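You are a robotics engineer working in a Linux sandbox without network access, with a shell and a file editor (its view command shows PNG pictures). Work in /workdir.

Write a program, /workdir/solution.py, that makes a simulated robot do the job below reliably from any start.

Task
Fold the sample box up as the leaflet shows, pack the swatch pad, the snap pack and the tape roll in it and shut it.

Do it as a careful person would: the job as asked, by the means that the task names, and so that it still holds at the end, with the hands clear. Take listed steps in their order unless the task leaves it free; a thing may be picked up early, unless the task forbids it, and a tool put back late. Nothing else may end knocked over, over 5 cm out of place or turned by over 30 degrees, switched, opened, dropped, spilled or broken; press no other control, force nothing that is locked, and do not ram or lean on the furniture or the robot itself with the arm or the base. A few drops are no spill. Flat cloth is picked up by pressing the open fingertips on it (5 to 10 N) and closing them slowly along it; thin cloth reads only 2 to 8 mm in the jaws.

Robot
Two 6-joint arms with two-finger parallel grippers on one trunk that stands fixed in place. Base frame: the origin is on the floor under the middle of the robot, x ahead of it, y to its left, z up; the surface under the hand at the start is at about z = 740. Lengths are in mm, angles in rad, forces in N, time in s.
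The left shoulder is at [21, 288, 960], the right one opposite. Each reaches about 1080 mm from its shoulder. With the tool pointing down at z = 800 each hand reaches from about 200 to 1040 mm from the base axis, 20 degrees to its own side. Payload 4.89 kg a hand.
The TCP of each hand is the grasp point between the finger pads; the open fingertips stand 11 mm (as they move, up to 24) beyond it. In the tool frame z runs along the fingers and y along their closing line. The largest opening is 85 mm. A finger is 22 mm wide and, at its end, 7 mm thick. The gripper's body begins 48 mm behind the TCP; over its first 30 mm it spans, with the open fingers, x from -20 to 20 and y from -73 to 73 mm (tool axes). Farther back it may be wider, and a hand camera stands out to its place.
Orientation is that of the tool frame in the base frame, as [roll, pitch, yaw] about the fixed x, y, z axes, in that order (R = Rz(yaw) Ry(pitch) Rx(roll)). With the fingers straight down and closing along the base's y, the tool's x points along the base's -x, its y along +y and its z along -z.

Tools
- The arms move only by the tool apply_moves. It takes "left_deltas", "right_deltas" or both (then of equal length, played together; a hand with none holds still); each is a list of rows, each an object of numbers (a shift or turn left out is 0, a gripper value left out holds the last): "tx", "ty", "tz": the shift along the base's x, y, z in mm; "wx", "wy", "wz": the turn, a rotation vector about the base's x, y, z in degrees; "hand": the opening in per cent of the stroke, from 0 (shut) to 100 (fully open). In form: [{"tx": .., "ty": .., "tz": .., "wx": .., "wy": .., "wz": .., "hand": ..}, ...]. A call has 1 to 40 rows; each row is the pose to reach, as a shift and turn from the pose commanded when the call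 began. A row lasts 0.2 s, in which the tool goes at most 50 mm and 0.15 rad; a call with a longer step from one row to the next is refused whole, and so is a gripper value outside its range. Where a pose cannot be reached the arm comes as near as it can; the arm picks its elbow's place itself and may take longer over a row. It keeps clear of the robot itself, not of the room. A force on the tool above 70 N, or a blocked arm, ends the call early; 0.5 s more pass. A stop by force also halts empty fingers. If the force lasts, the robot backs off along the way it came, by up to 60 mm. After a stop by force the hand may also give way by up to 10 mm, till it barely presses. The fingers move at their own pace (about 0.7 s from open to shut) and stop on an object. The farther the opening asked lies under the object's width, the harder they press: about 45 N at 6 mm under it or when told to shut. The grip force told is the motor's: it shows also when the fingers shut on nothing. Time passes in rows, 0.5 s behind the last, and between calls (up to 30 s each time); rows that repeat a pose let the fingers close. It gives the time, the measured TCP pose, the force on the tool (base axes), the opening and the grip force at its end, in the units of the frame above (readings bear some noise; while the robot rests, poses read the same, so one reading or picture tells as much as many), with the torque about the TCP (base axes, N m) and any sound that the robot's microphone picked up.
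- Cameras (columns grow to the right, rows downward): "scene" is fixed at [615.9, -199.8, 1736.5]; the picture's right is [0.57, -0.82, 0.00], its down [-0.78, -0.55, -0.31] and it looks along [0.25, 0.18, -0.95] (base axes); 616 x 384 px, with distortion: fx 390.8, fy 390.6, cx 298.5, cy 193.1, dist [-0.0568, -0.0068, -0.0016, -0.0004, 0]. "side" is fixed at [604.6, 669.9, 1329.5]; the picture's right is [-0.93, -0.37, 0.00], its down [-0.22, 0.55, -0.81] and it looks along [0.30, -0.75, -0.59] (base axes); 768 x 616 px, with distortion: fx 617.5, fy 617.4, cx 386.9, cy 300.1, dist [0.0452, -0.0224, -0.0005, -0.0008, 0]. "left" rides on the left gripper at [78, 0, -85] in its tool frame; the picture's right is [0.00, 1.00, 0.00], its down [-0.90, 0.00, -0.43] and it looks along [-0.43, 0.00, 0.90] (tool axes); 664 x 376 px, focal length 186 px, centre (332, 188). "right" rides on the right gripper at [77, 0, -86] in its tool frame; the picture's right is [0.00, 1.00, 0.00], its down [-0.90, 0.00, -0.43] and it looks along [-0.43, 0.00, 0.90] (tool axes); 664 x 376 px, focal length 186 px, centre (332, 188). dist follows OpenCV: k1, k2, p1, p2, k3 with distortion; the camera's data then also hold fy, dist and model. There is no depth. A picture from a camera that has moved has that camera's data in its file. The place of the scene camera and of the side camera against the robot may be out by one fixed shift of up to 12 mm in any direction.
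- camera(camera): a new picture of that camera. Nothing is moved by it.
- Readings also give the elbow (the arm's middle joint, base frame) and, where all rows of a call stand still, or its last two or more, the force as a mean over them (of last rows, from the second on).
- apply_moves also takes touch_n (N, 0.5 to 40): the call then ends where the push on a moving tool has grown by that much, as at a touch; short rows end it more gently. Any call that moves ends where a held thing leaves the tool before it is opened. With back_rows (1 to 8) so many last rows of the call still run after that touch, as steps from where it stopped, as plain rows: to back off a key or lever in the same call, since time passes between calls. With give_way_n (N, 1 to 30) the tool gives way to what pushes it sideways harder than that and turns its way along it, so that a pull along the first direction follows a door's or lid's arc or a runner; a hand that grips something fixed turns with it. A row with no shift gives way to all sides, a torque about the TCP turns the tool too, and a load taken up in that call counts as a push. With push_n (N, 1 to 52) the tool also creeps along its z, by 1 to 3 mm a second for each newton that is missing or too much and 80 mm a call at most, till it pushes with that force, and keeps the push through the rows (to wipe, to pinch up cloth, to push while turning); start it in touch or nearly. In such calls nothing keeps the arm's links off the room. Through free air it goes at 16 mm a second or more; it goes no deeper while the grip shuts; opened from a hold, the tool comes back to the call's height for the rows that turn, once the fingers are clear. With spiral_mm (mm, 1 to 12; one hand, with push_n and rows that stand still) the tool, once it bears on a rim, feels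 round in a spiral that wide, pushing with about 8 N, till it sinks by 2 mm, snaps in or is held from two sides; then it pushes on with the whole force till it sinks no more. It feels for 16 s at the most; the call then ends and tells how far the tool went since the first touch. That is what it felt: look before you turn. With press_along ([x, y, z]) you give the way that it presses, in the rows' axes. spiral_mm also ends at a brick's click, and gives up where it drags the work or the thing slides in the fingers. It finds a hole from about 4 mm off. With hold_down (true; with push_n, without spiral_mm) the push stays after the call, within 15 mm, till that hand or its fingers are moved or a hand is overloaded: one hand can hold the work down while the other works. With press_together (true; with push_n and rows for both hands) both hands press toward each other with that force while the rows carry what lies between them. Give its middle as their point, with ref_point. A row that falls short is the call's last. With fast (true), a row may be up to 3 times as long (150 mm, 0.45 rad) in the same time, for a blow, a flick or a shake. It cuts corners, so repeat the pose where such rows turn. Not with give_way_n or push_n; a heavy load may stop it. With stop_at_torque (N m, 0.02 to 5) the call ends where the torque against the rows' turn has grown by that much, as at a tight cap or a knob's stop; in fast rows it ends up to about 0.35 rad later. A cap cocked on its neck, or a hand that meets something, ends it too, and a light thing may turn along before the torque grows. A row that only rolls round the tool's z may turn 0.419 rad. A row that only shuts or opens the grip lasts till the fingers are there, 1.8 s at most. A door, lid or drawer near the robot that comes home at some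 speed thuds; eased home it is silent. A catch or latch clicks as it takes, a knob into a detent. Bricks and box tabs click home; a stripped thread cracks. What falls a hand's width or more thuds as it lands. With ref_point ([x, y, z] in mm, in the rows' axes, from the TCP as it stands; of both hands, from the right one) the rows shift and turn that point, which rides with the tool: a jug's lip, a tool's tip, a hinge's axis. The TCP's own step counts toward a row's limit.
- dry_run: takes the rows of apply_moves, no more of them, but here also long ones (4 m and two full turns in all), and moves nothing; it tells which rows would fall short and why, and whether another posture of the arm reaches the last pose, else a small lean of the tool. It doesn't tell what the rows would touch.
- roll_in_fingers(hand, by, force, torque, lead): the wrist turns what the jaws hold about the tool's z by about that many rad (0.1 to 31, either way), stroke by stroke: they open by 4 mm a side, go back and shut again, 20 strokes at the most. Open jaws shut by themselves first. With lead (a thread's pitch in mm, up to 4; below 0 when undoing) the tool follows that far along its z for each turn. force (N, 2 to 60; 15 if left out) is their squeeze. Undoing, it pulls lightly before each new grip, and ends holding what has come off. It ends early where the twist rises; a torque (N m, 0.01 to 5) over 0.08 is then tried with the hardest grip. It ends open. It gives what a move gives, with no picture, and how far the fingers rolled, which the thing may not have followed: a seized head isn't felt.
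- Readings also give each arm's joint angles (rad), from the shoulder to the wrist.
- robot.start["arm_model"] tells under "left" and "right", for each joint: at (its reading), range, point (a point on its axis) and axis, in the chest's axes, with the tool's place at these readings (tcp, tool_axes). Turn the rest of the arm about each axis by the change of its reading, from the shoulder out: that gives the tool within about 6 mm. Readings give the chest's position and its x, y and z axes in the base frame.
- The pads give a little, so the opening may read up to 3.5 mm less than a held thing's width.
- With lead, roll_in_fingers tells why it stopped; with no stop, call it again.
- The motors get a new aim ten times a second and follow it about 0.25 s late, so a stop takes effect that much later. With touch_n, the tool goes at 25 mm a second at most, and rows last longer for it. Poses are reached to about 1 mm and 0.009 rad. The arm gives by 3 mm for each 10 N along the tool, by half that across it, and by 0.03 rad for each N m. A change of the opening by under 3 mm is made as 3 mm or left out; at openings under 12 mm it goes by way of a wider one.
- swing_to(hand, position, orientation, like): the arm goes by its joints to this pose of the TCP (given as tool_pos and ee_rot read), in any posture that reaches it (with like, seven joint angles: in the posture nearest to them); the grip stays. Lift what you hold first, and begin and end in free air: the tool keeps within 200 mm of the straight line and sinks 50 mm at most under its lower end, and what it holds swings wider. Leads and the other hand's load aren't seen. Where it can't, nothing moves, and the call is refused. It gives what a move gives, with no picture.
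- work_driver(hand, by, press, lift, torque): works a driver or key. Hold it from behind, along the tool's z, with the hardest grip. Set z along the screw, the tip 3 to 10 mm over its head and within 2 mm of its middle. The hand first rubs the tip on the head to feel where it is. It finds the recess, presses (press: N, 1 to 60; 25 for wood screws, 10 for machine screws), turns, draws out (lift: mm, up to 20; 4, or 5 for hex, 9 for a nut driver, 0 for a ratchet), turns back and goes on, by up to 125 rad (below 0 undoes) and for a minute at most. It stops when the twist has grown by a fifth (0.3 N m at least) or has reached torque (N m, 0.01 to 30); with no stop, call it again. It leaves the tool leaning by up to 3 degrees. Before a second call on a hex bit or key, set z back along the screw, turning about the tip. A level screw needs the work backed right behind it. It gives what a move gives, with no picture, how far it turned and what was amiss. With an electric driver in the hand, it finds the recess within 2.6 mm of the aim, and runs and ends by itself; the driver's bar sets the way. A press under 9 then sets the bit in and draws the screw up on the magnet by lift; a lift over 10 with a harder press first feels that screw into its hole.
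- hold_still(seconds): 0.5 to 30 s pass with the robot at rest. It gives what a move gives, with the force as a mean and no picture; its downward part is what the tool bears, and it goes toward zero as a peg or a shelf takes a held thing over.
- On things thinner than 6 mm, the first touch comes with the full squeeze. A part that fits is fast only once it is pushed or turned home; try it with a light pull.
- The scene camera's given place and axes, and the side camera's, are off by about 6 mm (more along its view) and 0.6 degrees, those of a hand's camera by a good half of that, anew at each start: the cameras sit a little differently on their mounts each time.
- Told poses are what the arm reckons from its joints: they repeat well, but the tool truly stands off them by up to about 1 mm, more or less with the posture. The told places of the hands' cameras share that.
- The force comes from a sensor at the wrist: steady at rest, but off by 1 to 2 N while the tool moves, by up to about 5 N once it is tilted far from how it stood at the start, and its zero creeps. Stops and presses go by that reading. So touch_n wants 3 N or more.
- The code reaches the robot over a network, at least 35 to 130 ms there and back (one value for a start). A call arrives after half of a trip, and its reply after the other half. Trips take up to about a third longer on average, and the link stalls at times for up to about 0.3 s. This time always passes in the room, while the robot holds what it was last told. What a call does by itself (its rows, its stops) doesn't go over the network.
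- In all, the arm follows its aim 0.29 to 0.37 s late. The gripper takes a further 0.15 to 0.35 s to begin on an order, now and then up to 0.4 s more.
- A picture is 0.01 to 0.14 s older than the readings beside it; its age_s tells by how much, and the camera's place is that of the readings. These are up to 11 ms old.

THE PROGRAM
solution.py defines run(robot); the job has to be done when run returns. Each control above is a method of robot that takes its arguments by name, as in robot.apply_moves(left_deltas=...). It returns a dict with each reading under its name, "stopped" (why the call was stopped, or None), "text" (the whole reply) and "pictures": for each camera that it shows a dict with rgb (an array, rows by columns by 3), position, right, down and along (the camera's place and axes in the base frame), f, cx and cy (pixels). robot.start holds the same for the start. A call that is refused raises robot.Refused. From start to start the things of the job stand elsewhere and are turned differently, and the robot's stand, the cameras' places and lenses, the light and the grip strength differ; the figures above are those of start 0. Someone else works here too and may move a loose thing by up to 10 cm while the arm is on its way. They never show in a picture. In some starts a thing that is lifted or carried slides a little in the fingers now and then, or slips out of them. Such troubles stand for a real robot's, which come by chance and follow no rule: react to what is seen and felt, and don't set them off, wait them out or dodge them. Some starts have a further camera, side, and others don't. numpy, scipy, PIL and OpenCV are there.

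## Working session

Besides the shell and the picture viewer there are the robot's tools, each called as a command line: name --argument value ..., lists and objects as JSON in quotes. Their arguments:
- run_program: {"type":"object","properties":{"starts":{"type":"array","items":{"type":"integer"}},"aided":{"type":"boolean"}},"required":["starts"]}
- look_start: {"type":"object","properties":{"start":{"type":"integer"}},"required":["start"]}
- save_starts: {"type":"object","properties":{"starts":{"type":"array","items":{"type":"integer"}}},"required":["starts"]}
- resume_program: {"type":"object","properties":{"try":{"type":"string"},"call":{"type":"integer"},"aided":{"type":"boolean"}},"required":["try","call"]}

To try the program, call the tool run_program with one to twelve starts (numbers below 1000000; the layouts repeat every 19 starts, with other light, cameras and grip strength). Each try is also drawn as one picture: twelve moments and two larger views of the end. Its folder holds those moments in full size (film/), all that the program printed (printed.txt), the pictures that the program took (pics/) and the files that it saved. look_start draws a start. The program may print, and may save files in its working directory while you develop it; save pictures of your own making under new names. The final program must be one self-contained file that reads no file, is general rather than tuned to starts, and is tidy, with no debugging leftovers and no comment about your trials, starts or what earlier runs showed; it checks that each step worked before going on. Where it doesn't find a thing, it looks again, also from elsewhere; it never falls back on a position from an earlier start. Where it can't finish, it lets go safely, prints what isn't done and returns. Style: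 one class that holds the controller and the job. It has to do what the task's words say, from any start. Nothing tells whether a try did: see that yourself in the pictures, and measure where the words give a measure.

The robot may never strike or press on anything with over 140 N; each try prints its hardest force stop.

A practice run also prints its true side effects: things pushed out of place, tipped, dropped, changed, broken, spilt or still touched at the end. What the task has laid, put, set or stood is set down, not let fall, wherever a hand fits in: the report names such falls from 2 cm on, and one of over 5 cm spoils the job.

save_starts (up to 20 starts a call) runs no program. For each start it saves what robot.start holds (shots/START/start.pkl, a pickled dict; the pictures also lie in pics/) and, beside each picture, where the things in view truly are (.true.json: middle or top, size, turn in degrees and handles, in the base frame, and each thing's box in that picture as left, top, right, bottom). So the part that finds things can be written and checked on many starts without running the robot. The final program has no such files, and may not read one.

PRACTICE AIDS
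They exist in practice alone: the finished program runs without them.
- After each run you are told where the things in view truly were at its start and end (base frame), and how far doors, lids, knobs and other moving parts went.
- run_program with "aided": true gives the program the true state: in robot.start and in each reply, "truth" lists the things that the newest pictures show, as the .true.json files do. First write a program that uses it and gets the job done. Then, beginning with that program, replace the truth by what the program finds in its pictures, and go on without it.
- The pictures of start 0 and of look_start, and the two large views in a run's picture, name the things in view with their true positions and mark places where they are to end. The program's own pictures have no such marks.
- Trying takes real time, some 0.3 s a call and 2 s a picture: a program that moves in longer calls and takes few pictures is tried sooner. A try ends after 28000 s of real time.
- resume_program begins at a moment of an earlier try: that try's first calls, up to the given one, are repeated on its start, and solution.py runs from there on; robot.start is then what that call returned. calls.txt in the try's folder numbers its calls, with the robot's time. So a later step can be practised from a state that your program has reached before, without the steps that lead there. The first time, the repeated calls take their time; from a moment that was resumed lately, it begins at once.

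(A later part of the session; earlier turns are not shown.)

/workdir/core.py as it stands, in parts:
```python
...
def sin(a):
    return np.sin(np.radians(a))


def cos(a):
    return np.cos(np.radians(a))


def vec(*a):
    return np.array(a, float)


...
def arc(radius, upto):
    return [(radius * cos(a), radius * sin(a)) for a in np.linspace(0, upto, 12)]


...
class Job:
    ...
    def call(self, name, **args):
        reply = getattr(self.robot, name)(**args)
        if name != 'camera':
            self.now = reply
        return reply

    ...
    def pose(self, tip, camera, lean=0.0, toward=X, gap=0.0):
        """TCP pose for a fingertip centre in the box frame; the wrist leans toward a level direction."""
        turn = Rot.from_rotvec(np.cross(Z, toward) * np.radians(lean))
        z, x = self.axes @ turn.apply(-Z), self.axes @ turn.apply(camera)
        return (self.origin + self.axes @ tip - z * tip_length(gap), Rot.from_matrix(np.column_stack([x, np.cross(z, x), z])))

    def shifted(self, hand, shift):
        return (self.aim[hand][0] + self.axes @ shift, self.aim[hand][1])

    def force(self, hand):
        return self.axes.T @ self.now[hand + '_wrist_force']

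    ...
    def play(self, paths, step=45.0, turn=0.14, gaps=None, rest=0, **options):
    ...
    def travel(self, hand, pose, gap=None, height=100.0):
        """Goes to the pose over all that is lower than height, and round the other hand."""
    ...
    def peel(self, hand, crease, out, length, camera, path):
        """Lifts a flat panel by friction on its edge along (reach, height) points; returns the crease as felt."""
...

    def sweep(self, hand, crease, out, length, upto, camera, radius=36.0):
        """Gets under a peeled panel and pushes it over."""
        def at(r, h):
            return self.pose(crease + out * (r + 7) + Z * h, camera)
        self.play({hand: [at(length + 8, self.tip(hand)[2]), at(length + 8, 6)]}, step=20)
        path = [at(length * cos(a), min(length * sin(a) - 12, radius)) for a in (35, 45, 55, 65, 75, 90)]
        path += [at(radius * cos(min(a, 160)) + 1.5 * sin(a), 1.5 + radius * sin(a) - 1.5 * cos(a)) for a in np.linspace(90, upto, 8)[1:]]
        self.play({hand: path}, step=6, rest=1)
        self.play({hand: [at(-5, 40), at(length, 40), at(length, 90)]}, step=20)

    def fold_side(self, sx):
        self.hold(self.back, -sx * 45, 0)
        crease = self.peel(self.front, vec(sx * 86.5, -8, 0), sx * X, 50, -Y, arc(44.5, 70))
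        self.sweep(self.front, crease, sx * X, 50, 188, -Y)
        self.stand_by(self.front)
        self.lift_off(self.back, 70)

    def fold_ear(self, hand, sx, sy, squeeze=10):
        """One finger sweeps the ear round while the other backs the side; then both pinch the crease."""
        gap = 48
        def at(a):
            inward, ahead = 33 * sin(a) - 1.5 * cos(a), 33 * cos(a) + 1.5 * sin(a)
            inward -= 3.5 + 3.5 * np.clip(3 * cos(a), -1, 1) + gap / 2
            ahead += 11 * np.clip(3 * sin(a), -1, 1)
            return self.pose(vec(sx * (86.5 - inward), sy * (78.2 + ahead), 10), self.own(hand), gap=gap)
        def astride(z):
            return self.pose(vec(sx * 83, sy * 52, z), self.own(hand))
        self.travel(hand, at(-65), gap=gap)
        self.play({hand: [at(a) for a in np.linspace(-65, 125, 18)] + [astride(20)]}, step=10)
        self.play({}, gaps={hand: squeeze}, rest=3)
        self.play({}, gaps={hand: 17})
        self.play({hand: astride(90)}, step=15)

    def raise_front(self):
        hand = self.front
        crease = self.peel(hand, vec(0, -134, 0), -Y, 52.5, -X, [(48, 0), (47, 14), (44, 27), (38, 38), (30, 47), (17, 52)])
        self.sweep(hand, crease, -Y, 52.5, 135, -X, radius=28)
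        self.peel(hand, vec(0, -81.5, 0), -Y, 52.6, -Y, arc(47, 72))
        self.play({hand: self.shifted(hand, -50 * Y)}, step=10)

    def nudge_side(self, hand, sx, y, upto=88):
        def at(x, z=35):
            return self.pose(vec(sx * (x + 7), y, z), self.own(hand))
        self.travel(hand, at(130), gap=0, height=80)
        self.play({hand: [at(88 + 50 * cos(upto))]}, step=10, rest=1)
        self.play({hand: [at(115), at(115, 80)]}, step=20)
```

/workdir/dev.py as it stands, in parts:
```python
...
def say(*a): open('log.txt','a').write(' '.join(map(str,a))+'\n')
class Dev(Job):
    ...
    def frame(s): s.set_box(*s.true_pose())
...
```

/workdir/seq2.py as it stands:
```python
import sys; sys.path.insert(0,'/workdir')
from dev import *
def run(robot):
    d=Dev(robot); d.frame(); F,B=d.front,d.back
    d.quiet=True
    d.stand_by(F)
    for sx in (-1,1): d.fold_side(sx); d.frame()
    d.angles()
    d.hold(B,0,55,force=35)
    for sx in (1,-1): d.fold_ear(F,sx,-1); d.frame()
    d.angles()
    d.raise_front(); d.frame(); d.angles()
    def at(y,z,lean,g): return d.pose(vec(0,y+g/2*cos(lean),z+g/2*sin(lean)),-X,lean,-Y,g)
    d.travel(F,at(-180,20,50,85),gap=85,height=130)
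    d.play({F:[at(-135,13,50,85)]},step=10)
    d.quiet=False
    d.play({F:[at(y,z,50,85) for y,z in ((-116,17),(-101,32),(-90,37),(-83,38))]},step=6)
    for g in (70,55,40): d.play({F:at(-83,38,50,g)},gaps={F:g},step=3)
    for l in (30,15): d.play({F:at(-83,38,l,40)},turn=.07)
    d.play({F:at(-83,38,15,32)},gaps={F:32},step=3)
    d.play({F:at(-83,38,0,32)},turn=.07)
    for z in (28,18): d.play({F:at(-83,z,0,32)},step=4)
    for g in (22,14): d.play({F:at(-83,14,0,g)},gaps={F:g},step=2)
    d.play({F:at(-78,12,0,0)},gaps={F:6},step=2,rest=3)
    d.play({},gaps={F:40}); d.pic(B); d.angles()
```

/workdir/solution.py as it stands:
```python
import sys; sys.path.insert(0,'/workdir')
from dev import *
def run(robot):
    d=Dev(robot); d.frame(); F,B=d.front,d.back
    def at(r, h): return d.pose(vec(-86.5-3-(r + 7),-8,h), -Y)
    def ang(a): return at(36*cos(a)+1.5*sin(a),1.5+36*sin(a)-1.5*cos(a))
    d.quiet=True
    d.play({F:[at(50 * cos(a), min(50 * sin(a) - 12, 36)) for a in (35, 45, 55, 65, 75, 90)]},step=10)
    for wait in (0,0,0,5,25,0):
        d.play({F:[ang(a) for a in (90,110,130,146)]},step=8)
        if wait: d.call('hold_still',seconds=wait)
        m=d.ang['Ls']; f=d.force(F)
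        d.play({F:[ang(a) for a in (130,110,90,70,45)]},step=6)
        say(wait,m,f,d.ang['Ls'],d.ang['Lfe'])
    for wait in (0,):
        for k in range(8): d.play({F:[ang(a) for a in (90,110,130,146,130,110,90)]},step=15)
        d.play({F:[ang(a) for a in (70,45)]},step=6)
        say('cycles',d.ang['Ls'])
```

```bash
cd /workdir
python3 - <<'E'
s=open('core.py').read()
s=s.replace("def sweep(self, hand, crease, out, length, upto, camera, radius=36.0):","def sweep(self, hand, crease, out, length, upto, camera, radius=36.0, dwell=0):")
s=s.replace('''        self.play({hand: path}, step=6, rest=1)
''','''        self.play({hand: path}, step=6, rest=1)
        if dwell:
            self.call('hold_still', seconds=dwell)
''')
s=s.replace("-Y, arc(44.5, 70))","-Y, arc(44.5, 55))").replace("50, 188, -Y)","50, 146, -Y, dwell=12)")
s=s.replace("at(length + 8, 6)]}, step=20)\n        path = [at(length * cos(a), min(length * sin(a) - 12, radius)) for a in (35,","at(length + 8, 4)]}, step=20)\n        path = [at(length * cos(a), np.clip(length * sin(a) - 12, 4, radius)) for a in (25, 35,")
s=s.replace("at(-65), gap=gap","at(-40), gap=gap").replace("np.linspace(-65, 125, 18)","np.linspace(-40, 125, 16)")
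a=s.index("    def raise_front"); b=s.index("    def nudge_side")
s=s[:a]+'''    def raise_front(self):
        hand = self.front
        crease = self.peel(hand, vec(0, -134, 0), -Y, 52.5, -X, [(47, 0), (46, 14), (42.5, 28)])
        def at(r, h):
            return self.pose(crease + vec(0, -r - 7, h), -X)
        self.call('hold_still', seconds=3)
        self.play({hand: [at(60, 26), at(60, 0.5)]}, step=6)
        self.play({hand: [at(48, 0.5), at(46, 11), at(43, 23)]}, step=3)
        self.play({hand: [at(37, 33)]}, step=3)
        self.play({hand: [at(29, 41)]}, step=3)
        self.play({hand: [at(20, 45)]}, step=3)
        self.sweep(hand, crease, -Y, 52.5, 125, -X, radius=28)
        self.peel(hand, vec(0, -81.5, 0), -Y, 52.6, -Y, arc(47, 72))
        self.play({hand: self.shifted(hand, -50 * Y)}, step=10)

'''+s[b:]
open('core.py','w').write(s)
E
cp seq2.py solution.py
```

```text
(no output)
```

run_program --starts '[5]' --aided true

```text
start 5: the program crashed; ended at 163 s after 74 calls; force stops 1, the hardest at 74 N; side effects: trim box is still touched; trim box left front ear is still touched; picture: runs/029_start5/film.png
truly, at the start (base frame, mm): sample box middle [711.0, -153.0, 741.0], turned 1.0 degrees; swatch pad middle [892.0, 331.0, 749.0], turned 13.0 degrees; sample box inside top [710.0, -151.0, 743.0], turned 1.0 degrees; snap pack middle [946.0, -335.0, 749.0], turned -39.0 degrees; tape roll middle [912.0, -209.0, 750.0], turned 45.0 degrees; sample box inner wall middle [713.0, -317.0, 741.0], turned to -0.0 degrees (shut 90.0, open 0.0); sample box left front ear middle [600.0, -262.0, 741.0], turned to -0.0 degrees (shut 90.0, open 0.0); sample box wall top middle [712.0, -289.0, 741.0], turned to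 -0.0 degrees (shut 90.0, open 0.0); sample box front wall middle [712.0, -260.0, 741.0], turned to -0.0 degrees (shut 90.0, open 0.0); sample box lid flap middle [706.0, 154.0, 741.0], turned to 0.0 degrees (shut 90.0, open 0.0); sample box lid middle [707.0, 57.0, 741.0], turned to 0.0 degrees (shut 90.0, open 0.0); sample box left lid wing middle [606.0, 58.0, 741.0], turned to 0.0 degrees (shut 90.0, open 0.0); sample box left side middle [598.0, -154.0, 741.0], turned to 0.0 degrees (shut 90.0, open 0.0); sample box right front ear middle [824.0, -258.0, 741.0], turned to -0.0 degrees (shut 90.0, open 0.0); sample box right lid wing middle [809.0, 61.0, 741.0], turned to 0.0 degrees (shut 90.0, open 0.0); sample box back wall middle [709.0, -45.0, 741.0], turned to -0.0 degrees (shut 90.0, open 0.0)
truly, at the end (base frame, mm): sample box middle [713.0, -149.0, 741.0], turned -1.0 degrees; swatch pad middle [892.0, 331.0, 749.0], turned 13.0 degrees; sample box inside top [713.0, -147.0, 743.0], turned -1.0 degrees; snap pack middle [946.0, -335.0, 749.0], turned -39.0 degrees; tape roll middle [912.0, -209.0, 750.0], turned 45.0 degrees; sample box back wall middle [715.0, -42.0, 742.0], turned to 0.3 degrees (shut 90.0, open 0.0); sample box left front ear middle [614.0, -255.0, 765.0], turned to -0.8 degrees (shut 90.0, open 0.0); sample box right back ear middle [805.0, -44.0, 767.0], turned to -1.3 degrees (shut 90.0, open 0.0); sample box right side middle [803.0, -150.0, 767.0], turned to 82.3 degrees (shut 90.0, open 0.0); sample box left side middle [616.0, -147.0, 765.0], turned to 66.2 degrees (shut 90.0, open 0.0); sample box left back ear middle [618.0, -41.0, 765.0], turned to -0.0 degrees (shut 90.0, open 0.0); sample box lid middle [716.0, 60.0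, 742.0], turned to -0.4 degrees (shut 90.0, open 0.0); sample box front wall middle [711.0, -256.0, 742.0], turned to 0.1 degrees (shut 90.0, open 0.0); sample box wall top middle [711.0, -285.0, 742.0], turned to 0.1 degrees (shut 90.0, open 0.0); sample box inner wall middle [710.0, -313.0, 742.0], turned to 1.3 degrees (shut 90.0, open 0.0); sample box right lid wing middle [818.0, 62.0, 742.0], turned to 0.0 degrees (shut 90.0, open 0.0)
truly, parts that move: sample box inner wall turns from 90 (shut) to 0 (open) degrees: -0 at the start, -0 to 1.4 on the way, 1.3 at the end; sample box left front ear turns from 90 (shut) to 0 (open) degrees: -0 at the start, -6.8 to -0 on the way, -0.8 at the end; sample box wall top turns from 90 (shut) to 0 (open) degrees: -0 at the start, -0 to 0.7 on the way, 0.1 at the end; sample box front wall turns from 90 (shut) to 0 (open) degrees: -0 at the start, -0 to 0.1 on the way, 0.1 at the end; sample box lid flap turns from 90 (shut) to 0 (open) degrees: 0 at the start, 0 to 0 on the way, 0 at the end; sample box lid turns from 90 (shut) to 0 (open) degrees: 0 at the start, -0.4 to 0 on the way, -0.4 at the end; sample box left lid wing turns from 90 (shut) to 0 (open) degrees: 0 at the start, 0 to 0 on the way, 0 at the end; sample box left side turns from 90 (shut) to 0 (open) degrees: 0 at the start, 0 to 137.9 on the way, 66.2 at the end
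Traceback (most recent call last):
  File "solution.py", line 10, in run
    for sx in (1,-1): d.fold_ear(F,sx,-1); d.frame()
                      ~~~~~~~~~~^^^^^^^^^
  File "/workdir/core.py", line 289, in fold_ear
    self.travel(hand, at(-40), gap=gap)
    ~~~~~~~~~~~^^^^^^^^^^^^^^^^^^^^^^^^
  File "/workdir/core.py", line 211, in travel
    self.play({hand: pose})
    ~~~~~~~~~^^^^^^^^^^^^^^
  File "/workdir/core.py", line 184, in play
    raise Halt('a move ended early')
core.Halt: a move ended early
```

```bash
cd /workdir && ./L | grep -v '^[0-9]'; ./FL 66 130 | grep -E "=|\]$|sound"
```

```text
/workdir/runs/029_start5
ANG Ls=82 Rs=82
    self.play({hand: pose})
    ~~~~~~~~~^^^^^^^^^^^^^^
  File "/workdir/core.py", line 184, in play
    raise Halt('a move ended early')
core.Halt: a move ended early
68 R[83 -52 23]F[3 -1 1]g49 box(-1,4,-0.9) Rs=133 Ls=69
69 R[83 -52 20]F[4 0 0]g10 box(-1,4,-0.9) Rfe=2 Rs=121
70 R[83 -52 20]F[3 0 1]g18 box(-1,4,-1.0) Rs=125
71 R[82 -52 90]F[0 0 0]g18 box(-1,4,-1.0) Rfe=5 Rs=82
74 R[-140 -92 41]F[-1 1 4]g48 Ls=66 STOP stopped in row 3 (right hand): the force on the tool passed its limit at 74 N (the readings are from after the stop); the command
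```

```bash
cd /workdir && ./FL 1 74 | grep -vE "^[0-9]+ [LR]\[[^]]*\]F\[[^]]*\]( box\([^)]*\))?( clear=[0-9]+)?$" | tail -52
```

```text
1 R[-41 -260 133]F[-1 0 0]g85
4 L[45 -9 9]F[-1 1 1] STOP touch
9 R[-152 -8 0]F[-1 0 3] STOP touch
10 R[-151 -8 0]F[0 0 1] STOP touch
11 R[-141 -8 2]F[2 0 3] STOP touch
12 R[-140 -8 3]F[1 0 3] STOP touch
15 R[-149 -8 0]F[0 0 1] STOP touch
16 R[-148 -8 0]F[0 1 2] STOP touch
17 R[-142 -8 2]F[1 -1 4] STOP touch
18 R[-141 -8 2]F[0 0 4] STOP touch
21 R[-150 -8 0]F[0 -1 2] STOP touch
22 R[-147 -9 0]F[0 0 1] STOP touch
23 R[-144 -8 0]F[0 0 0] STOP touch
24 R[-142 -8 2]F[-1 -1 3] STOP touch
25 R[-141 -8 3]F[1 -1 4] STOP touch
28 R[-149 -8 0]F[0 -1 2] STOP touch
29 R[-146 -9 0]F[0 0 1] STOP touch
30 R[-143 -8 0]F[-1 1 0] STOP touch
31 R[-143 -8 0]F[0 -1 1] box(2,-0,-0.3) STOP touch
32 R[-137 -8 16]F[-12 -1 0] box(3,-0,-0.3) Ls=19
33 R[-121 -9 39]F[-11 -1 7] box(3,-0,-0.3) Ls=51
34 R[-150 -8 4]F[0 0 0] box(3,-0,-0.3) Ls=22
35 R[-64 -9 25]F[-4 -1 7] box(4,-0,-0.5) Ls=137 Lfe=-5 Lbe=-5
36 hold r[-63 -8 25]F[-3 -1 6] box(4,-0,-0.5) Lfe=-7 Lbe=-7
37 R[-143 -8 90]F[0 0 0] box(4,-0,-0.5) Ls=82 Lfe=-1 Lbe=-1
44 L[-45 -9 9]F[-1 2 1] STOP touch
49 R[151 -8 0]F[0 -1 1] STOP touch
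50 R[143 -7 1]F[1 -1 0] STOP touch
51 R[143 -8 0]F[2 -1 -1] STOP touch
52 R[138 -8 19]F[13 2 1] Rs=23
53 R[122 -8 41]F[10 1 5] Rs=54
54 R[151 -8 4]F[0 0 0] Rs=24
55 R[66 -8 26]F[7 0 4] Rs=138 Rfe=-6 Rbe=-6
56 hold r[66 -8 25]F[6 0 4] Rfe=-8 Rbe=-8
57 R[142 -8 90]F[0 0 0] Rs=82 Rfe=-1 Rbe=-1
64 L[1 46 9]F[0 2 2] STOP touch
66 R[139 -92 103]F[0 0 0]g48
67 R[140 -92 10]F[0 0 0]g48
68 R[83 -52 23]F[3 -1 1]g49 box(-1,4,-0.9) Rs=133 Ls=69
69 R[83 -52 20]F[4 0 0]g10 box(-1,4,-0.9) Rfe=2 Rs=121
70 R[83 -52 20]F[3 0 1]g18 box(-1,4,-1.0) Rs=125
71 R[82 -52 90]F[0 0 0]g18 box(-1,4,-1.0) Rfe=5 Rs=82
72 R[84 -55 100]F[0 0 0]g18
73 R[-141 -92 102]F[0 0 0]g48
74 R[-140 -92 41]F[-1 1 4]g48 Ls=66 STOP stopped in row 3 (right hand): the force on the tool passed its limit at 74 N (the readings are from after the stop); the command
```

```bash
cd /workdir && cat > solution.py <<'E'
import sys; sys.path.insert(0,'/workdir')
from dev import *
def run(robot):
    d=Dev(robot); d.frame(); F,B=d.front,d.back
    d.quiet=True
    for name,cam,half,lean,g in (('narrow',-X,11,0,0),('narrow-3',-X,11,-3,0),('shell',-Y,7,0,0),('shell-15',-Y,7,-15,0),('pad',-Y,-20,9,40)):
        def at(r,h): return d.pose(vec(-86.5-r-half*cos(lean),0,h-half*sin(lean)),cam,lean,-X,g)
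        d.travel(F,at(62,6),gap=g,height=30)
        d.play({F:at(62,-6)},step=1.5,touch_n=4)
        fl=d.aim[F][0][2]-at(0,0)[0][2]; res=[]
        for h in (0.5,1.2,1.9,2.6):
            d.play({F:[at(56,fl+h),at(45,fl+h)]},step=2,rest=2); res.append(d.force(F)[[0,2]].round())
            d.play({F:at(56,fl+h)},step=5)
        say(name,round(fl,1),*res)
E
```

```text
(no output)
```

resume_program --try "029_start5" --call 7 --aided true

```text
start 5: the program ran to its end; ended at 126 s after 60 calls; force stops 0; side effects: trim box is still touched; picture: runs/030_start5/film.png
truly, at the start (base frame, mm): sample box middle [711.0, -153.0, 741.0], turned 1.0 degrees; swatch pad middle [892.0, 331.0, 749.0], turned 13.0 degrees; sample box inside top [710.0, -151.0, 743.0], turned 1.0 degrees; snap pack middle [946.0, -335.0, 749.0], turned -39.0 degrees; tape roll middle [912.0, -209.0, 750.0], turned 45.0 degrees; sample box inner wall middle [713.0, -317.0, 741.0], turned to -0.0 degrees (shut 90.0, open 0.0); sample box left front ear middle [600.0, -262.0, 741.0], turned to -0.0 degrees (shut 90.0, open 0.0); sample box wall top middle [712.0, -289.0, 741.0], turned to -0.0 degrees (shut 90.0, open 0.0); sample box front wall middle [712.0, -260.0, 741.0], turned to -0.0 degrees (shut 90.0, open 0.0); sample box lid flap middle [706.0, 154.0, 741.0], turned to 0.0 degrees (shut 90.0, open 0.0); sample box lid middle [707.0, 57.0, 741.0], turned to 0.0 degrees (shut 90.0, open 0.0); sample box left lid wing middle [606.0, 58.0, 741.0], turned to 0.0 degrees (shut 90.0, open 0.0); sample box left side middle [598.0, -154.0, 741.0], turned to 0.0 degrees (shut 90.0, open 0.0); sample box right front ear middle [824.0, -258.0, 741.0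], turned to -0.0 degrees (shut 90.0, open 0.0); sample box right lid wing middle [809.0, 61.0, 741.0], turned to 0.0 degrees (shut 90.0, open 0.0); sample box back wall middle [709.0, -45.0, 741.0], turned to -0.0 degrees (shut 90.0, open 0.0)
truly, at the end (base frame, mm): sample box middle [714.0, -153.0, 741.0], turned 0.0 degrees; swatch pad middle [892.0, 331.0, 749.0], turned 13.0 degrees; sample box inside top [714.0, -151.0, 743.0], turned 0.0 degrees; snap pack middle [946.0, -335.0, 749.0], turned -39.0 degrees; tape roll middle [912.0, -209.0, 750.0], turned 45.0 degrees; sample box left side middle [602.0, -154.0, 741.0], turned to -0.0 degrees (shut 90.0, open 0.0); sample box right side middle [826.0, -152.0, 742.0], turned to 0.0 degrees (shut 90.0, open 0.0); sample box left front ear middle [603.0, -261.0, 742.0], turned to 0.0 degrees (shut 90.0, open 0.0); sample box left back ear middle [601.0, -47.0, 742.0], turned to 0.0 degrees (shut 90.0, open 0.0); sample box back wall middle [713.0, -45.0, 741.0], turned to 0.0 degrees (shut 90.0, open 0.0); sample box right back ear middle [825.0, -45.0, 742.0], turned to 0.0 degrees (shut 90.0, open 0.0); sample box front wall middle [715.0, -260.0, 742.0], turned to 0.0 degrees (shut 90.0, open 0.0); sample box right front ear middle [827.0, -259.0, 742.0], turned to 0.0 degrees (shut 90.0, open 0.0); sample box wall top middle [715.0, -289.0, 742.0], turned to -0.0 degrees (shut 90.0, open 0.0); sample box inner wall middle [715.0, -317.0, 742.0], turned to -0.0 degrees (shut 90.0, open 0.0); sample box lid middle [712.0, 57.0, 742.0], turned to -0.0 degrees (shut 90.0, open 0.0)
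truly, parts that move: sample box inner wall turns from 90 (shut) to 0 (open) degrees: -0 at the start, -0 to -0 on the way, -0 at the end; sample box left front ear turns from 90 (shut) to 0 (open) degrees: -0 at the start, -0 to -0 on the way, 0 at the end; sample box wall top turns from 90 (shut) to 0 (open) degrees: -0 at the start, -0 to -0 on the way, -0 at the end; sample box front wall turns from 90 (shut) to 0 (open) degrees: -0 at the start, -0 to -0 on the way, 0 at the end; sample box lid flap turns from 90 (shut) to 0 (open) degrees: 0 at the start, 0 to 0 on the way, 0 at the end; sample box lid turns from 90 (shut) to 0 (open) degrees: 0 at the start, 0 to 0 on the way, -0 at the end; sample box left lid wing turns from 90 (shut) to 0 (open) degrees: 0 at the start, 0 to 0 on the way, 0 at the end; sample box left side turns from 90 (shut) to 0 (open) degrees: 0 at the start, 0 to 0.7 on the way, -0 at the end
```

```bash
cd /workdir && ./L
```

```text
/workdir/runs/030_start5
narrow -0.2 [-12.   3.] [-11.   2.] [-11.   2.] [-10.   1.]
narrow-3 -0.2 [-10.   2.] [-10.   2.] [-10.   2.] [-9.  1.]
shell -0.2 [-6.  1.] [-2.  5.] [-2.  2.] [-1.  1.]
shell-15 -0.7 [-4.  6.] [-3.  4.] [-2.  4.] [-0.  1.]
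pad 0.7 [-3.  6.] [-2.  4.] [-2.  3.] [-1.  1.]
```

```bash
cd /workdir && ls && cat core.py
```

```text
FL
L
__pycache__
core.py
dev.py
lib.py
mock.py
pics
runs
seq1.py
seq2.py
sheet.py
shots
solution.py
start0
t1.py
v
vt.py
import numpy as np
from scipy.spatial.transform import Rotation as Rot

X, Y, Z = np.eye(3)
HANDS = ('left', 'right')
UPRIGHT = Rot.from_matrix(np.diag([-1.0, 1.0, -1.0]))


def sin(a):
    return np.sin(np.radians(a))


def cos(a):
    return np.cos(np.radians(a))


def vec(*a):
    return np.array(a, float)


def unit(v):
    return v / np.linalg.norm(v)


def arc(radius, upto):
    return [(radius * cos(a), radius * sin(a)) for a in np.linspace(0, upto, 12)]


def tip_length(gap):
    """How far the fingertips stand beyond the TCP at this opening."""
    return np.sqrt(57.0 ** 2 - (gap / 2 - 5.9) ** 2) - 32.7


class Halt(Exception):
    """The job cannot go on from here."""


class Arm:
    """Kinematics of one arm, and spheres that enclose it."""

    def __init__(self, model, chest):
        used = [0, 1, 3, 4, 5, 6]
        self.used = used
        self.at = np.array(model['at'])[used]
        self.range = np.array(model['range'])[used]
        self.point = np.array(model['point'])[used] + chest
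        self.axis = np.array([unit(np.array(model['axis'][i])) for i in used])
        self.tcp = np.array(model['tcp']) + chest
        self.turn = Rot.from_matrix(np.array(model['tool_axes']).T).as_matrix()

    def forward(self, q):
        r, t, points, axes = np.eye(3), np.zeros(3), [], []
        for p, a, turn in zip(self.point, self.axis, Rot.from_rotvec(self.axis * (q - self.at)[:, None]).as_matrix()):
            points.append(r @ p + t)
            axes.append(r @ a)
            r, t = r @ turn, t + r @ (p - turn @ p)
        return r @ self.tcp + t, r @ self.turn, np.array(points), np.array(axes)

    def solve(self, pose, q):
        """Joint angles near q that reach the pose, or None."""
        for _ in range(25):
            p, r, points, axes = self.forward(q)
            error = np.r_[pose[0] - p, 300 * (pose[1] * Rot.from_matrix(r.T)).as_rotvec()]
            if np.linalg.norm(error) < 0.3:
                return q if np.all((q > self.range[:, 0] + 0.03) & (q < self.range[:, 1] - 0.03)) else None
            jac = np.vstack([np.cross(axes, p - points).T, 300 * axes.T])
            change = np.linalg.solve(jac.T @ jac + 4 * np.eye(6), jac.T @ error)
            q = q + change * min(1.0, 0.3 / np.abs(change).max())
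        return None

    def spheres(self, q, gap):
        """Rows of x, y, z, radius; the fingers come first."""
        p, r, points, _ = self.forward(q)
        end, half = tip_length(gap), gap / 2
        hand = [(x, s * y, z, size) for s in (-1, 1) for x, y, z, size in
                [(sx, half + 3, end - depth, 7) for sx in (-5, 5) for depth in (7, 19)] +
                [(0, half + 9, end - 35, 15), (0, 26 + half * 0.65, end - 52, 17), (0, 46 + half * 0.2, -50, 20),
                 (0, 46 + half * 0.2, -70, 20), (0, 15 + half * 0.2, -42, 20)]]
        hand += [(89, 0, -104, 30), (55, 0, -108, 14)] + [(0, 0, z, 43) for z in range(-90, -276, -37)]
        hand = np.array(hand, float)
        hand[:, :3] = hand[:, :3] @ r.T + p
        elbow, first, second, third = points[2], points[3], points[4], p - 242 * r[:, 2]
        links = [np.linspace(second + 0.2 * (second - third), third, 4), np.linspace(first + 0.15 * (first - second), second, 5),
                 np.linspace(elbow, first, 10)]
        return np.vstack([hand] + [np.c_[link, np.full(len(link), 46.0)] for link in links])


def clearance(a, b):
    return (np.linalg.norm(a[:, None, :3] - b[None, :, :3], axis=2) - a[:, None, 3] - b[None, :, 3]).min()


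class Job:
    def __init__(self, robot):
        self.robot = robot
        self.now = robot.start
        self.aim = {h: self.measured(h) for h in HANDS}
        self.table = 740.0
        self.arms = {h: Arm(self.arm_model()[h], np.array(self.now['chest position'])) for h in HANDS}

    def arm_model(self):
        return self.robot.start['arm_model']

    def call(self, name, **args):
        reply = getattr(self.robot, name)(**args)
        if name != 'camera':
            self.now = reply
        return reply

    def measured(self, hand):
        return (np.array(self.now[hand + '_tool_pos'], float), Rot.from_euler('xyz', self.now[hand + '_ee_rot']))

    def set_box(self, x, y, yaw):
        across, along = vec(cos(yaw), sin(yaw), 0), vec(-sin(yaw), cos(yaw), 0)
        self.origin = vec(x, y, self.table)
        self.axes = np.column_stack([across * np.sign(across[0]), along, Z])
        self.back, self.front = HANDS if along[1] > 0 else HANDS[::-1]

    def pose(self, tip, camera, lean=0.0, toward=X, gap=0.0):
        """TCP pose for a fingertip centre in the box frame; the wrist leans toward a level direction."""
        turn = Rot.from_rotvec(np.cross(Z, toward) * np.radians(lean))
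        z, x = self.axes @ turn.apply(-Z), self.axes @ turn.apply(camera)
        return (self.origin + self.axes @ tip - z * tip_length(gap), Rot.from_matrix(np.column_stack([x, np.cross(z, x), z])))

    def shifted(self, hand, shift):
        return (self.aim[hand][0] + self.axes @ shift, self.aim[hand][1])

    def force(self, hand):
        return self.axes.T @ self.now[hand + '_wrist_force']

    def tip(self, hand):
        p, r = self.measured(hand)
        return self.axes.T @ (p + r.apply(Z) * tip_length(min(self.now[hand + '_finger_gap'], 85)) - self.origin)

    def rows(self, paths, step, turn):
        """Cuts the hands' paths into rows that are played together."""
        rows = {h: [self.aim[h]] for h in paths}
        for i in range(max(map(len, paths.values()))):
            legs = {}
            for h, path in paths.items():
                (p0, r0), (p1, r1) = rows[h][-1], path[min(i, len(path) - 1)]
                legs[h] = (p0, r0, p1 - p0, (r1 * r0.inv()).as_rotvec())
            n = max(1, *(int(np.ceil(max(np.linalg.norm(d) / step, np.linalg.norm(w) / turn) - 1e-6)) for _, _, d, w in legs.values()))
            for h, (p0, r0, d, w) in legs.items():
                rows[h] += [(p0 + d * k / n, Rot.from_rotvec(w * k / n) * r0) for k in range(1, n + 1)]
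        return {h: r[1:] for h, r in rows.items()}

    def objection(self, rows, gaps):
        """Why these rows must not be played, or None."""
        q = {h: np.array(self.now[h + '_joint angles'])[self.arms[h].used] for h in HANDS}
        gap = {h: min(85.0, max(self.now[h + '_finger_gap'], gaps.get(h, 0))) for h in HANDS}
        body = {h: self.arms[h].spheres(q[h], gap[h]) for h in HANDS}
        self.least = before = clearance(*body.values())
        for i in range(len(next(iter(rows.values())))):
            for h in rows:
                q[h] = self.arms[h].solve(rows[h][i], q[h])
                if q[h] is None:
                    return 'a pose is out of reach of the %s arm' % h
                body[h] = self.arms[h].spheres(q[h], gap[h])
            self.least = min(self.least, clearance(*body.values()))
            if self.least < min(4.0, before - 1):
                return 'the arms would come too close'
        return None

    def play(self, paths, step=45.0, turn=0.14, gaps=None, rest=0, **options):
        gaps = gaps or {}
        paths = {h: p if isinstance(p, list) else [p] for h, p in paths.items()}
        for h in gaps:
            paths.setdefault(h, [self.aim[h]])
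        rows = {h: r + r[-1:] * rest for h, r in self.rows(paths, step, turn).items()}
        objection = self.objection(rows, gaps)
        if objection:
            raise Halt(objection)
        for first in range(0, len(next(iter(rows.values()))), 40):
            args = {}
            for h in rows:
                p0, r0 = self.aim[h]
                args[h + '_deltas'] = [dict(zip(('tx', 'ty', 'tz', 'wx', 'wy', 'wz'), map(float, np.r_[p - p0, (r * r0.inv()).as_rotvec(degrees=True)])),
                                            **({'hand': float(np.clip(gaps[h] / 0.85, 0, 100))} if h in gaps else {})) for p, r in rows[h][first:first + 40]]
            self.call('apply_moves', **args, **options)
            short = any('reach' in k or 'short' in k for k in self.now)
            for h in rows:
                self.aim[h] = self.measured(h) if short or self.now['stopped'] or 'push_n' in options else rows[h][first:first + 40][-1]
            if short or (self.now['stopped'] and not any(k in self.now['stopped'] for k in ('as much as was asked', 'left the tool'))):
                raise Halt('a move ended early')
            if self.now['stopped']:
                return False
        return True

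    def own(self, hand):
        return Y if hand == self.back else -Y

    def travel(self, hand, pose, gap=None, height=100.0):
        """Goes to the pose over all that is lower than height, and round the other hand."""
        def raised(p, aside=None):
            place = self.axes.T @ (p[0] - self.origin)
            place[2] = max(place[2], height + 24)
            if aside:
                place[1] = self.own(hand)[1] * max(aside, place @ self.own(hand))
            return (self.origin + self.axes @ place, p[1])
        here = self.aim[hand]
        gaps = {} if gap is None else {hand: gap}
        if raised(here)[0][2] > here[0][2] + 1:
            self.play({hand: raised(here)})
        for aside in (None, 140, 200, 280, 380):
            a, b = raised(here, aside), raised(pose, aside)
            for route in ([a, b], [a, ((a[0] + b[0]) / 2, UPRIGHT), b]):
                route = (route + [raised(pose)] if aside else route[1:])
                if not self.objection(self.rows({hand: route}, 45.0, 0.14), gaps):
                    self.play({hand: route}, gaps=gaps)
                    if raised(pose)[0][2] > pose[0][2] + 0.1:
                        self.play({hand: pose})
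                    return
        raise Halt('no free way for the %s arm' % hand)

    def stand_by(self, hand, distance=260, height=120):
        self.travel(hand, self.pose(self.own(hand) * distance + vec(-40, 0, height), -X), height=height)

    def lift_off(self, hand, height):
        self.play({hand: self.shifted(hand, Z * height)})
        self.aim[hand] = self.measured(hand)

    def hold(self, hand, x, y, force=35, z=3.0, lean=36):
        side = self.own(hand)
        def at(h):
            return self.pose(vec(x, y, z + h) + 11 * (cos(lean) * -side + sin(lean) * Z), -side, lean, side)
        self.travel(hand, at(6), gap=0)
        self.play({hand: at(-8)}, step=2, touch_n=5)
        self.play({hand: [self.aim[hand]] * 4}, push_n=force, hold_down=True, press_along=[0, 0, -1])

    def feel(self, hand, pose, force=5):
        """Creeps toward the pose; tells whether the hand met something twice at the same place."""
        last = None
        while not self.play({hand: pose}, step=1.5, touch_n=force):
            if last is not None and np.linalg.norm(self.aim[hand][0] - last) < 1.2:
                return True
            last = self.aim[hand][0]
        return False

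    def peel(self, hand, crease, out, length, camera, path):
        """Lifts a flat panel by friction on its edge along (reach, height) points; returns the crease as felt."""
        half = 11 if abs(camera @ out) > 0.5 else 7
        def at(r, h):
            return self.pose(crease + out * (r + half) + Z * h, camera)
        self.travel(hand, at(length + 35, 6), gap=0)
        self.play({hand: at(length + 8, 6)}, step=10)
        for _ in range(4):
            self.play({hand: at(length + 8, -4)}, step=1.5, touch_n=4)
            floor = self.tip(hand)[2]
            if not self.feel(hand, at(length - 12, floor + 1.0)):
                raise Halt('a panel is not where it should be')
            crease = crease + out * ((self.tip(hand) - crease) @ out - half - length)
            reach, height = np.array(path).T
            self.play({hand: [at(length, floor)] + [at(np.interp(h, height, reach), floor + h) for h in (0, 0, 1, 2.5, 4.5, 7, 10, 14, 18)]}, step=5)
            if self.force(hand) @ out > 3:
                self.play({hand: [at(r, h) for r, h in path if h > 20]}, step=6)
                return crease
            self.play({hand: [at(length + 8, 20), at(length + 8, 6)]}, step=10)
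        raise Halt('a panel does not come off the table')

    def sweep(self, hand, crease, out, length, upto, camera, radius=36.0, dwell=0):
        """Gets under a peeled panel and pushes it over."""
        def at(r, h):
            return self.pose(crease + out * (r + 7) + Z * h, camera)
        self.play({hand: [at(length + 8, self.tip(hand)[2]), at(length + 8, 4)]}, step=20)
        path = [at(length * cos(a), np.clip(length * sin(a) - 12, 4, radius)) for a in (25, 35, 45, 55, 65, 75, 90)]
        path += [at(radius * cos(min(a, 160)) + 1.5 * sin(a), 1.5 + radius * sin(a) - 1.5 * cos(a)) for a in np.linspace(90, upto, 8)[1:]]
        self.play({hand: path}, step=6, rest=1)
        if dwell:
            self.call('hold_still', seconds=dwell)
        self.play({hand: [at(-5, 40), at(length, 40), at(length, 90)]}, step=20)

    def fold_side(self, sx):
        self.hold(self.back, -sx * 45, 0)
        crease = self.peel(self.front, vec(sx * 86.5, -8, 0), sx * X, 50, -Y, arc(44.5, 55))
        self.sweep(self.front, crease, sx * X, 50, 146, -Y, dwell=12)
        self.stand_by(self.front)
        self.lift_off(self.back, 70)

    def fold_ear(self, hand, sx, sy, squeeze=10):
        """One finger sweeps the ear round while the other backs the side; then both pinch the crease."""
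        gap = 48
        def at(a):
            inward, ahead = 33 * sin(a) - 1.5 * cos(a), 33 * cos(a) + 1.5 * sin(a)
            inward -= 3.5 + 3.5 * np.clip(3 * cos(a), -1, 1) + gap / 2
            ahead += 11 * np.clip(3 * sin(a), -1, 1)
            return self.pose(vec(sx * (86.5 - inward), sy * (78.2 + ahead), 10), self.own(hand), gap=gap)
        def astride(z):
            return self.pose(vec(sx * 83, sy * 52, z), self.own(hand))
        self.travel(hand, at(-40), gap=gap)
        self.play({hand: [at(a) for a in np.linspace(-40, 125, 16)] + [astride(20)]}, step=10)
        self.play({}, gaps={hand: squeeze}, rest=3)
        self.play({}, gaps={hand: 17})
        self.play({hand: astride(90)}, step=15)

    def raise_front(self):
        hand = self.front
        crease = self.peel(hand, vec(0, -134, 0), -Y, 52.5, -X, [(47, 0), (46, 14), (42.5, 28)])
        def at(r, h):
            return self.pose(crease + vec(0, -r - 7, h), -X)
        self.call('hold_still', seconds=3)
        self.play({hand: [at(60, 26), at(60, 0.5)]}, step=6)
        self.play({hand: [at(48, 0.5), at(46, 11), at(43, 23)]}, step=3)
        self.play({hand: [at(37, 33)]}, step=3)
        self.play({hand: [at(29, 41)]}, step=3)
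        self.play({hand: [at(20, 45)]}, step=3)
        self.sweep(hand, crease, -Y, 52.5, 125, -X, radius=28)
        self.peel(hand, vec(0, -81.5, 0), -Y, 52.6, -Y, arc(47, 72))
        self.play({hand: self.shifted(hand, -50 * Y)}, step=10)

    def nudge_side(self, hand, sx, y, upto=88):
        def at(x, z=35):
            return self.pose(vec(sx * (x + 7), y, z), self.own(hand))
        self.travel(hand, at(130), gap=0, height=80)
        self.play({hand: [at(88 + 50 * cos(upto))]}, step=10, rest=1)
        self.play({hand: [at(115), at(115, 80)]}, step=20)
```

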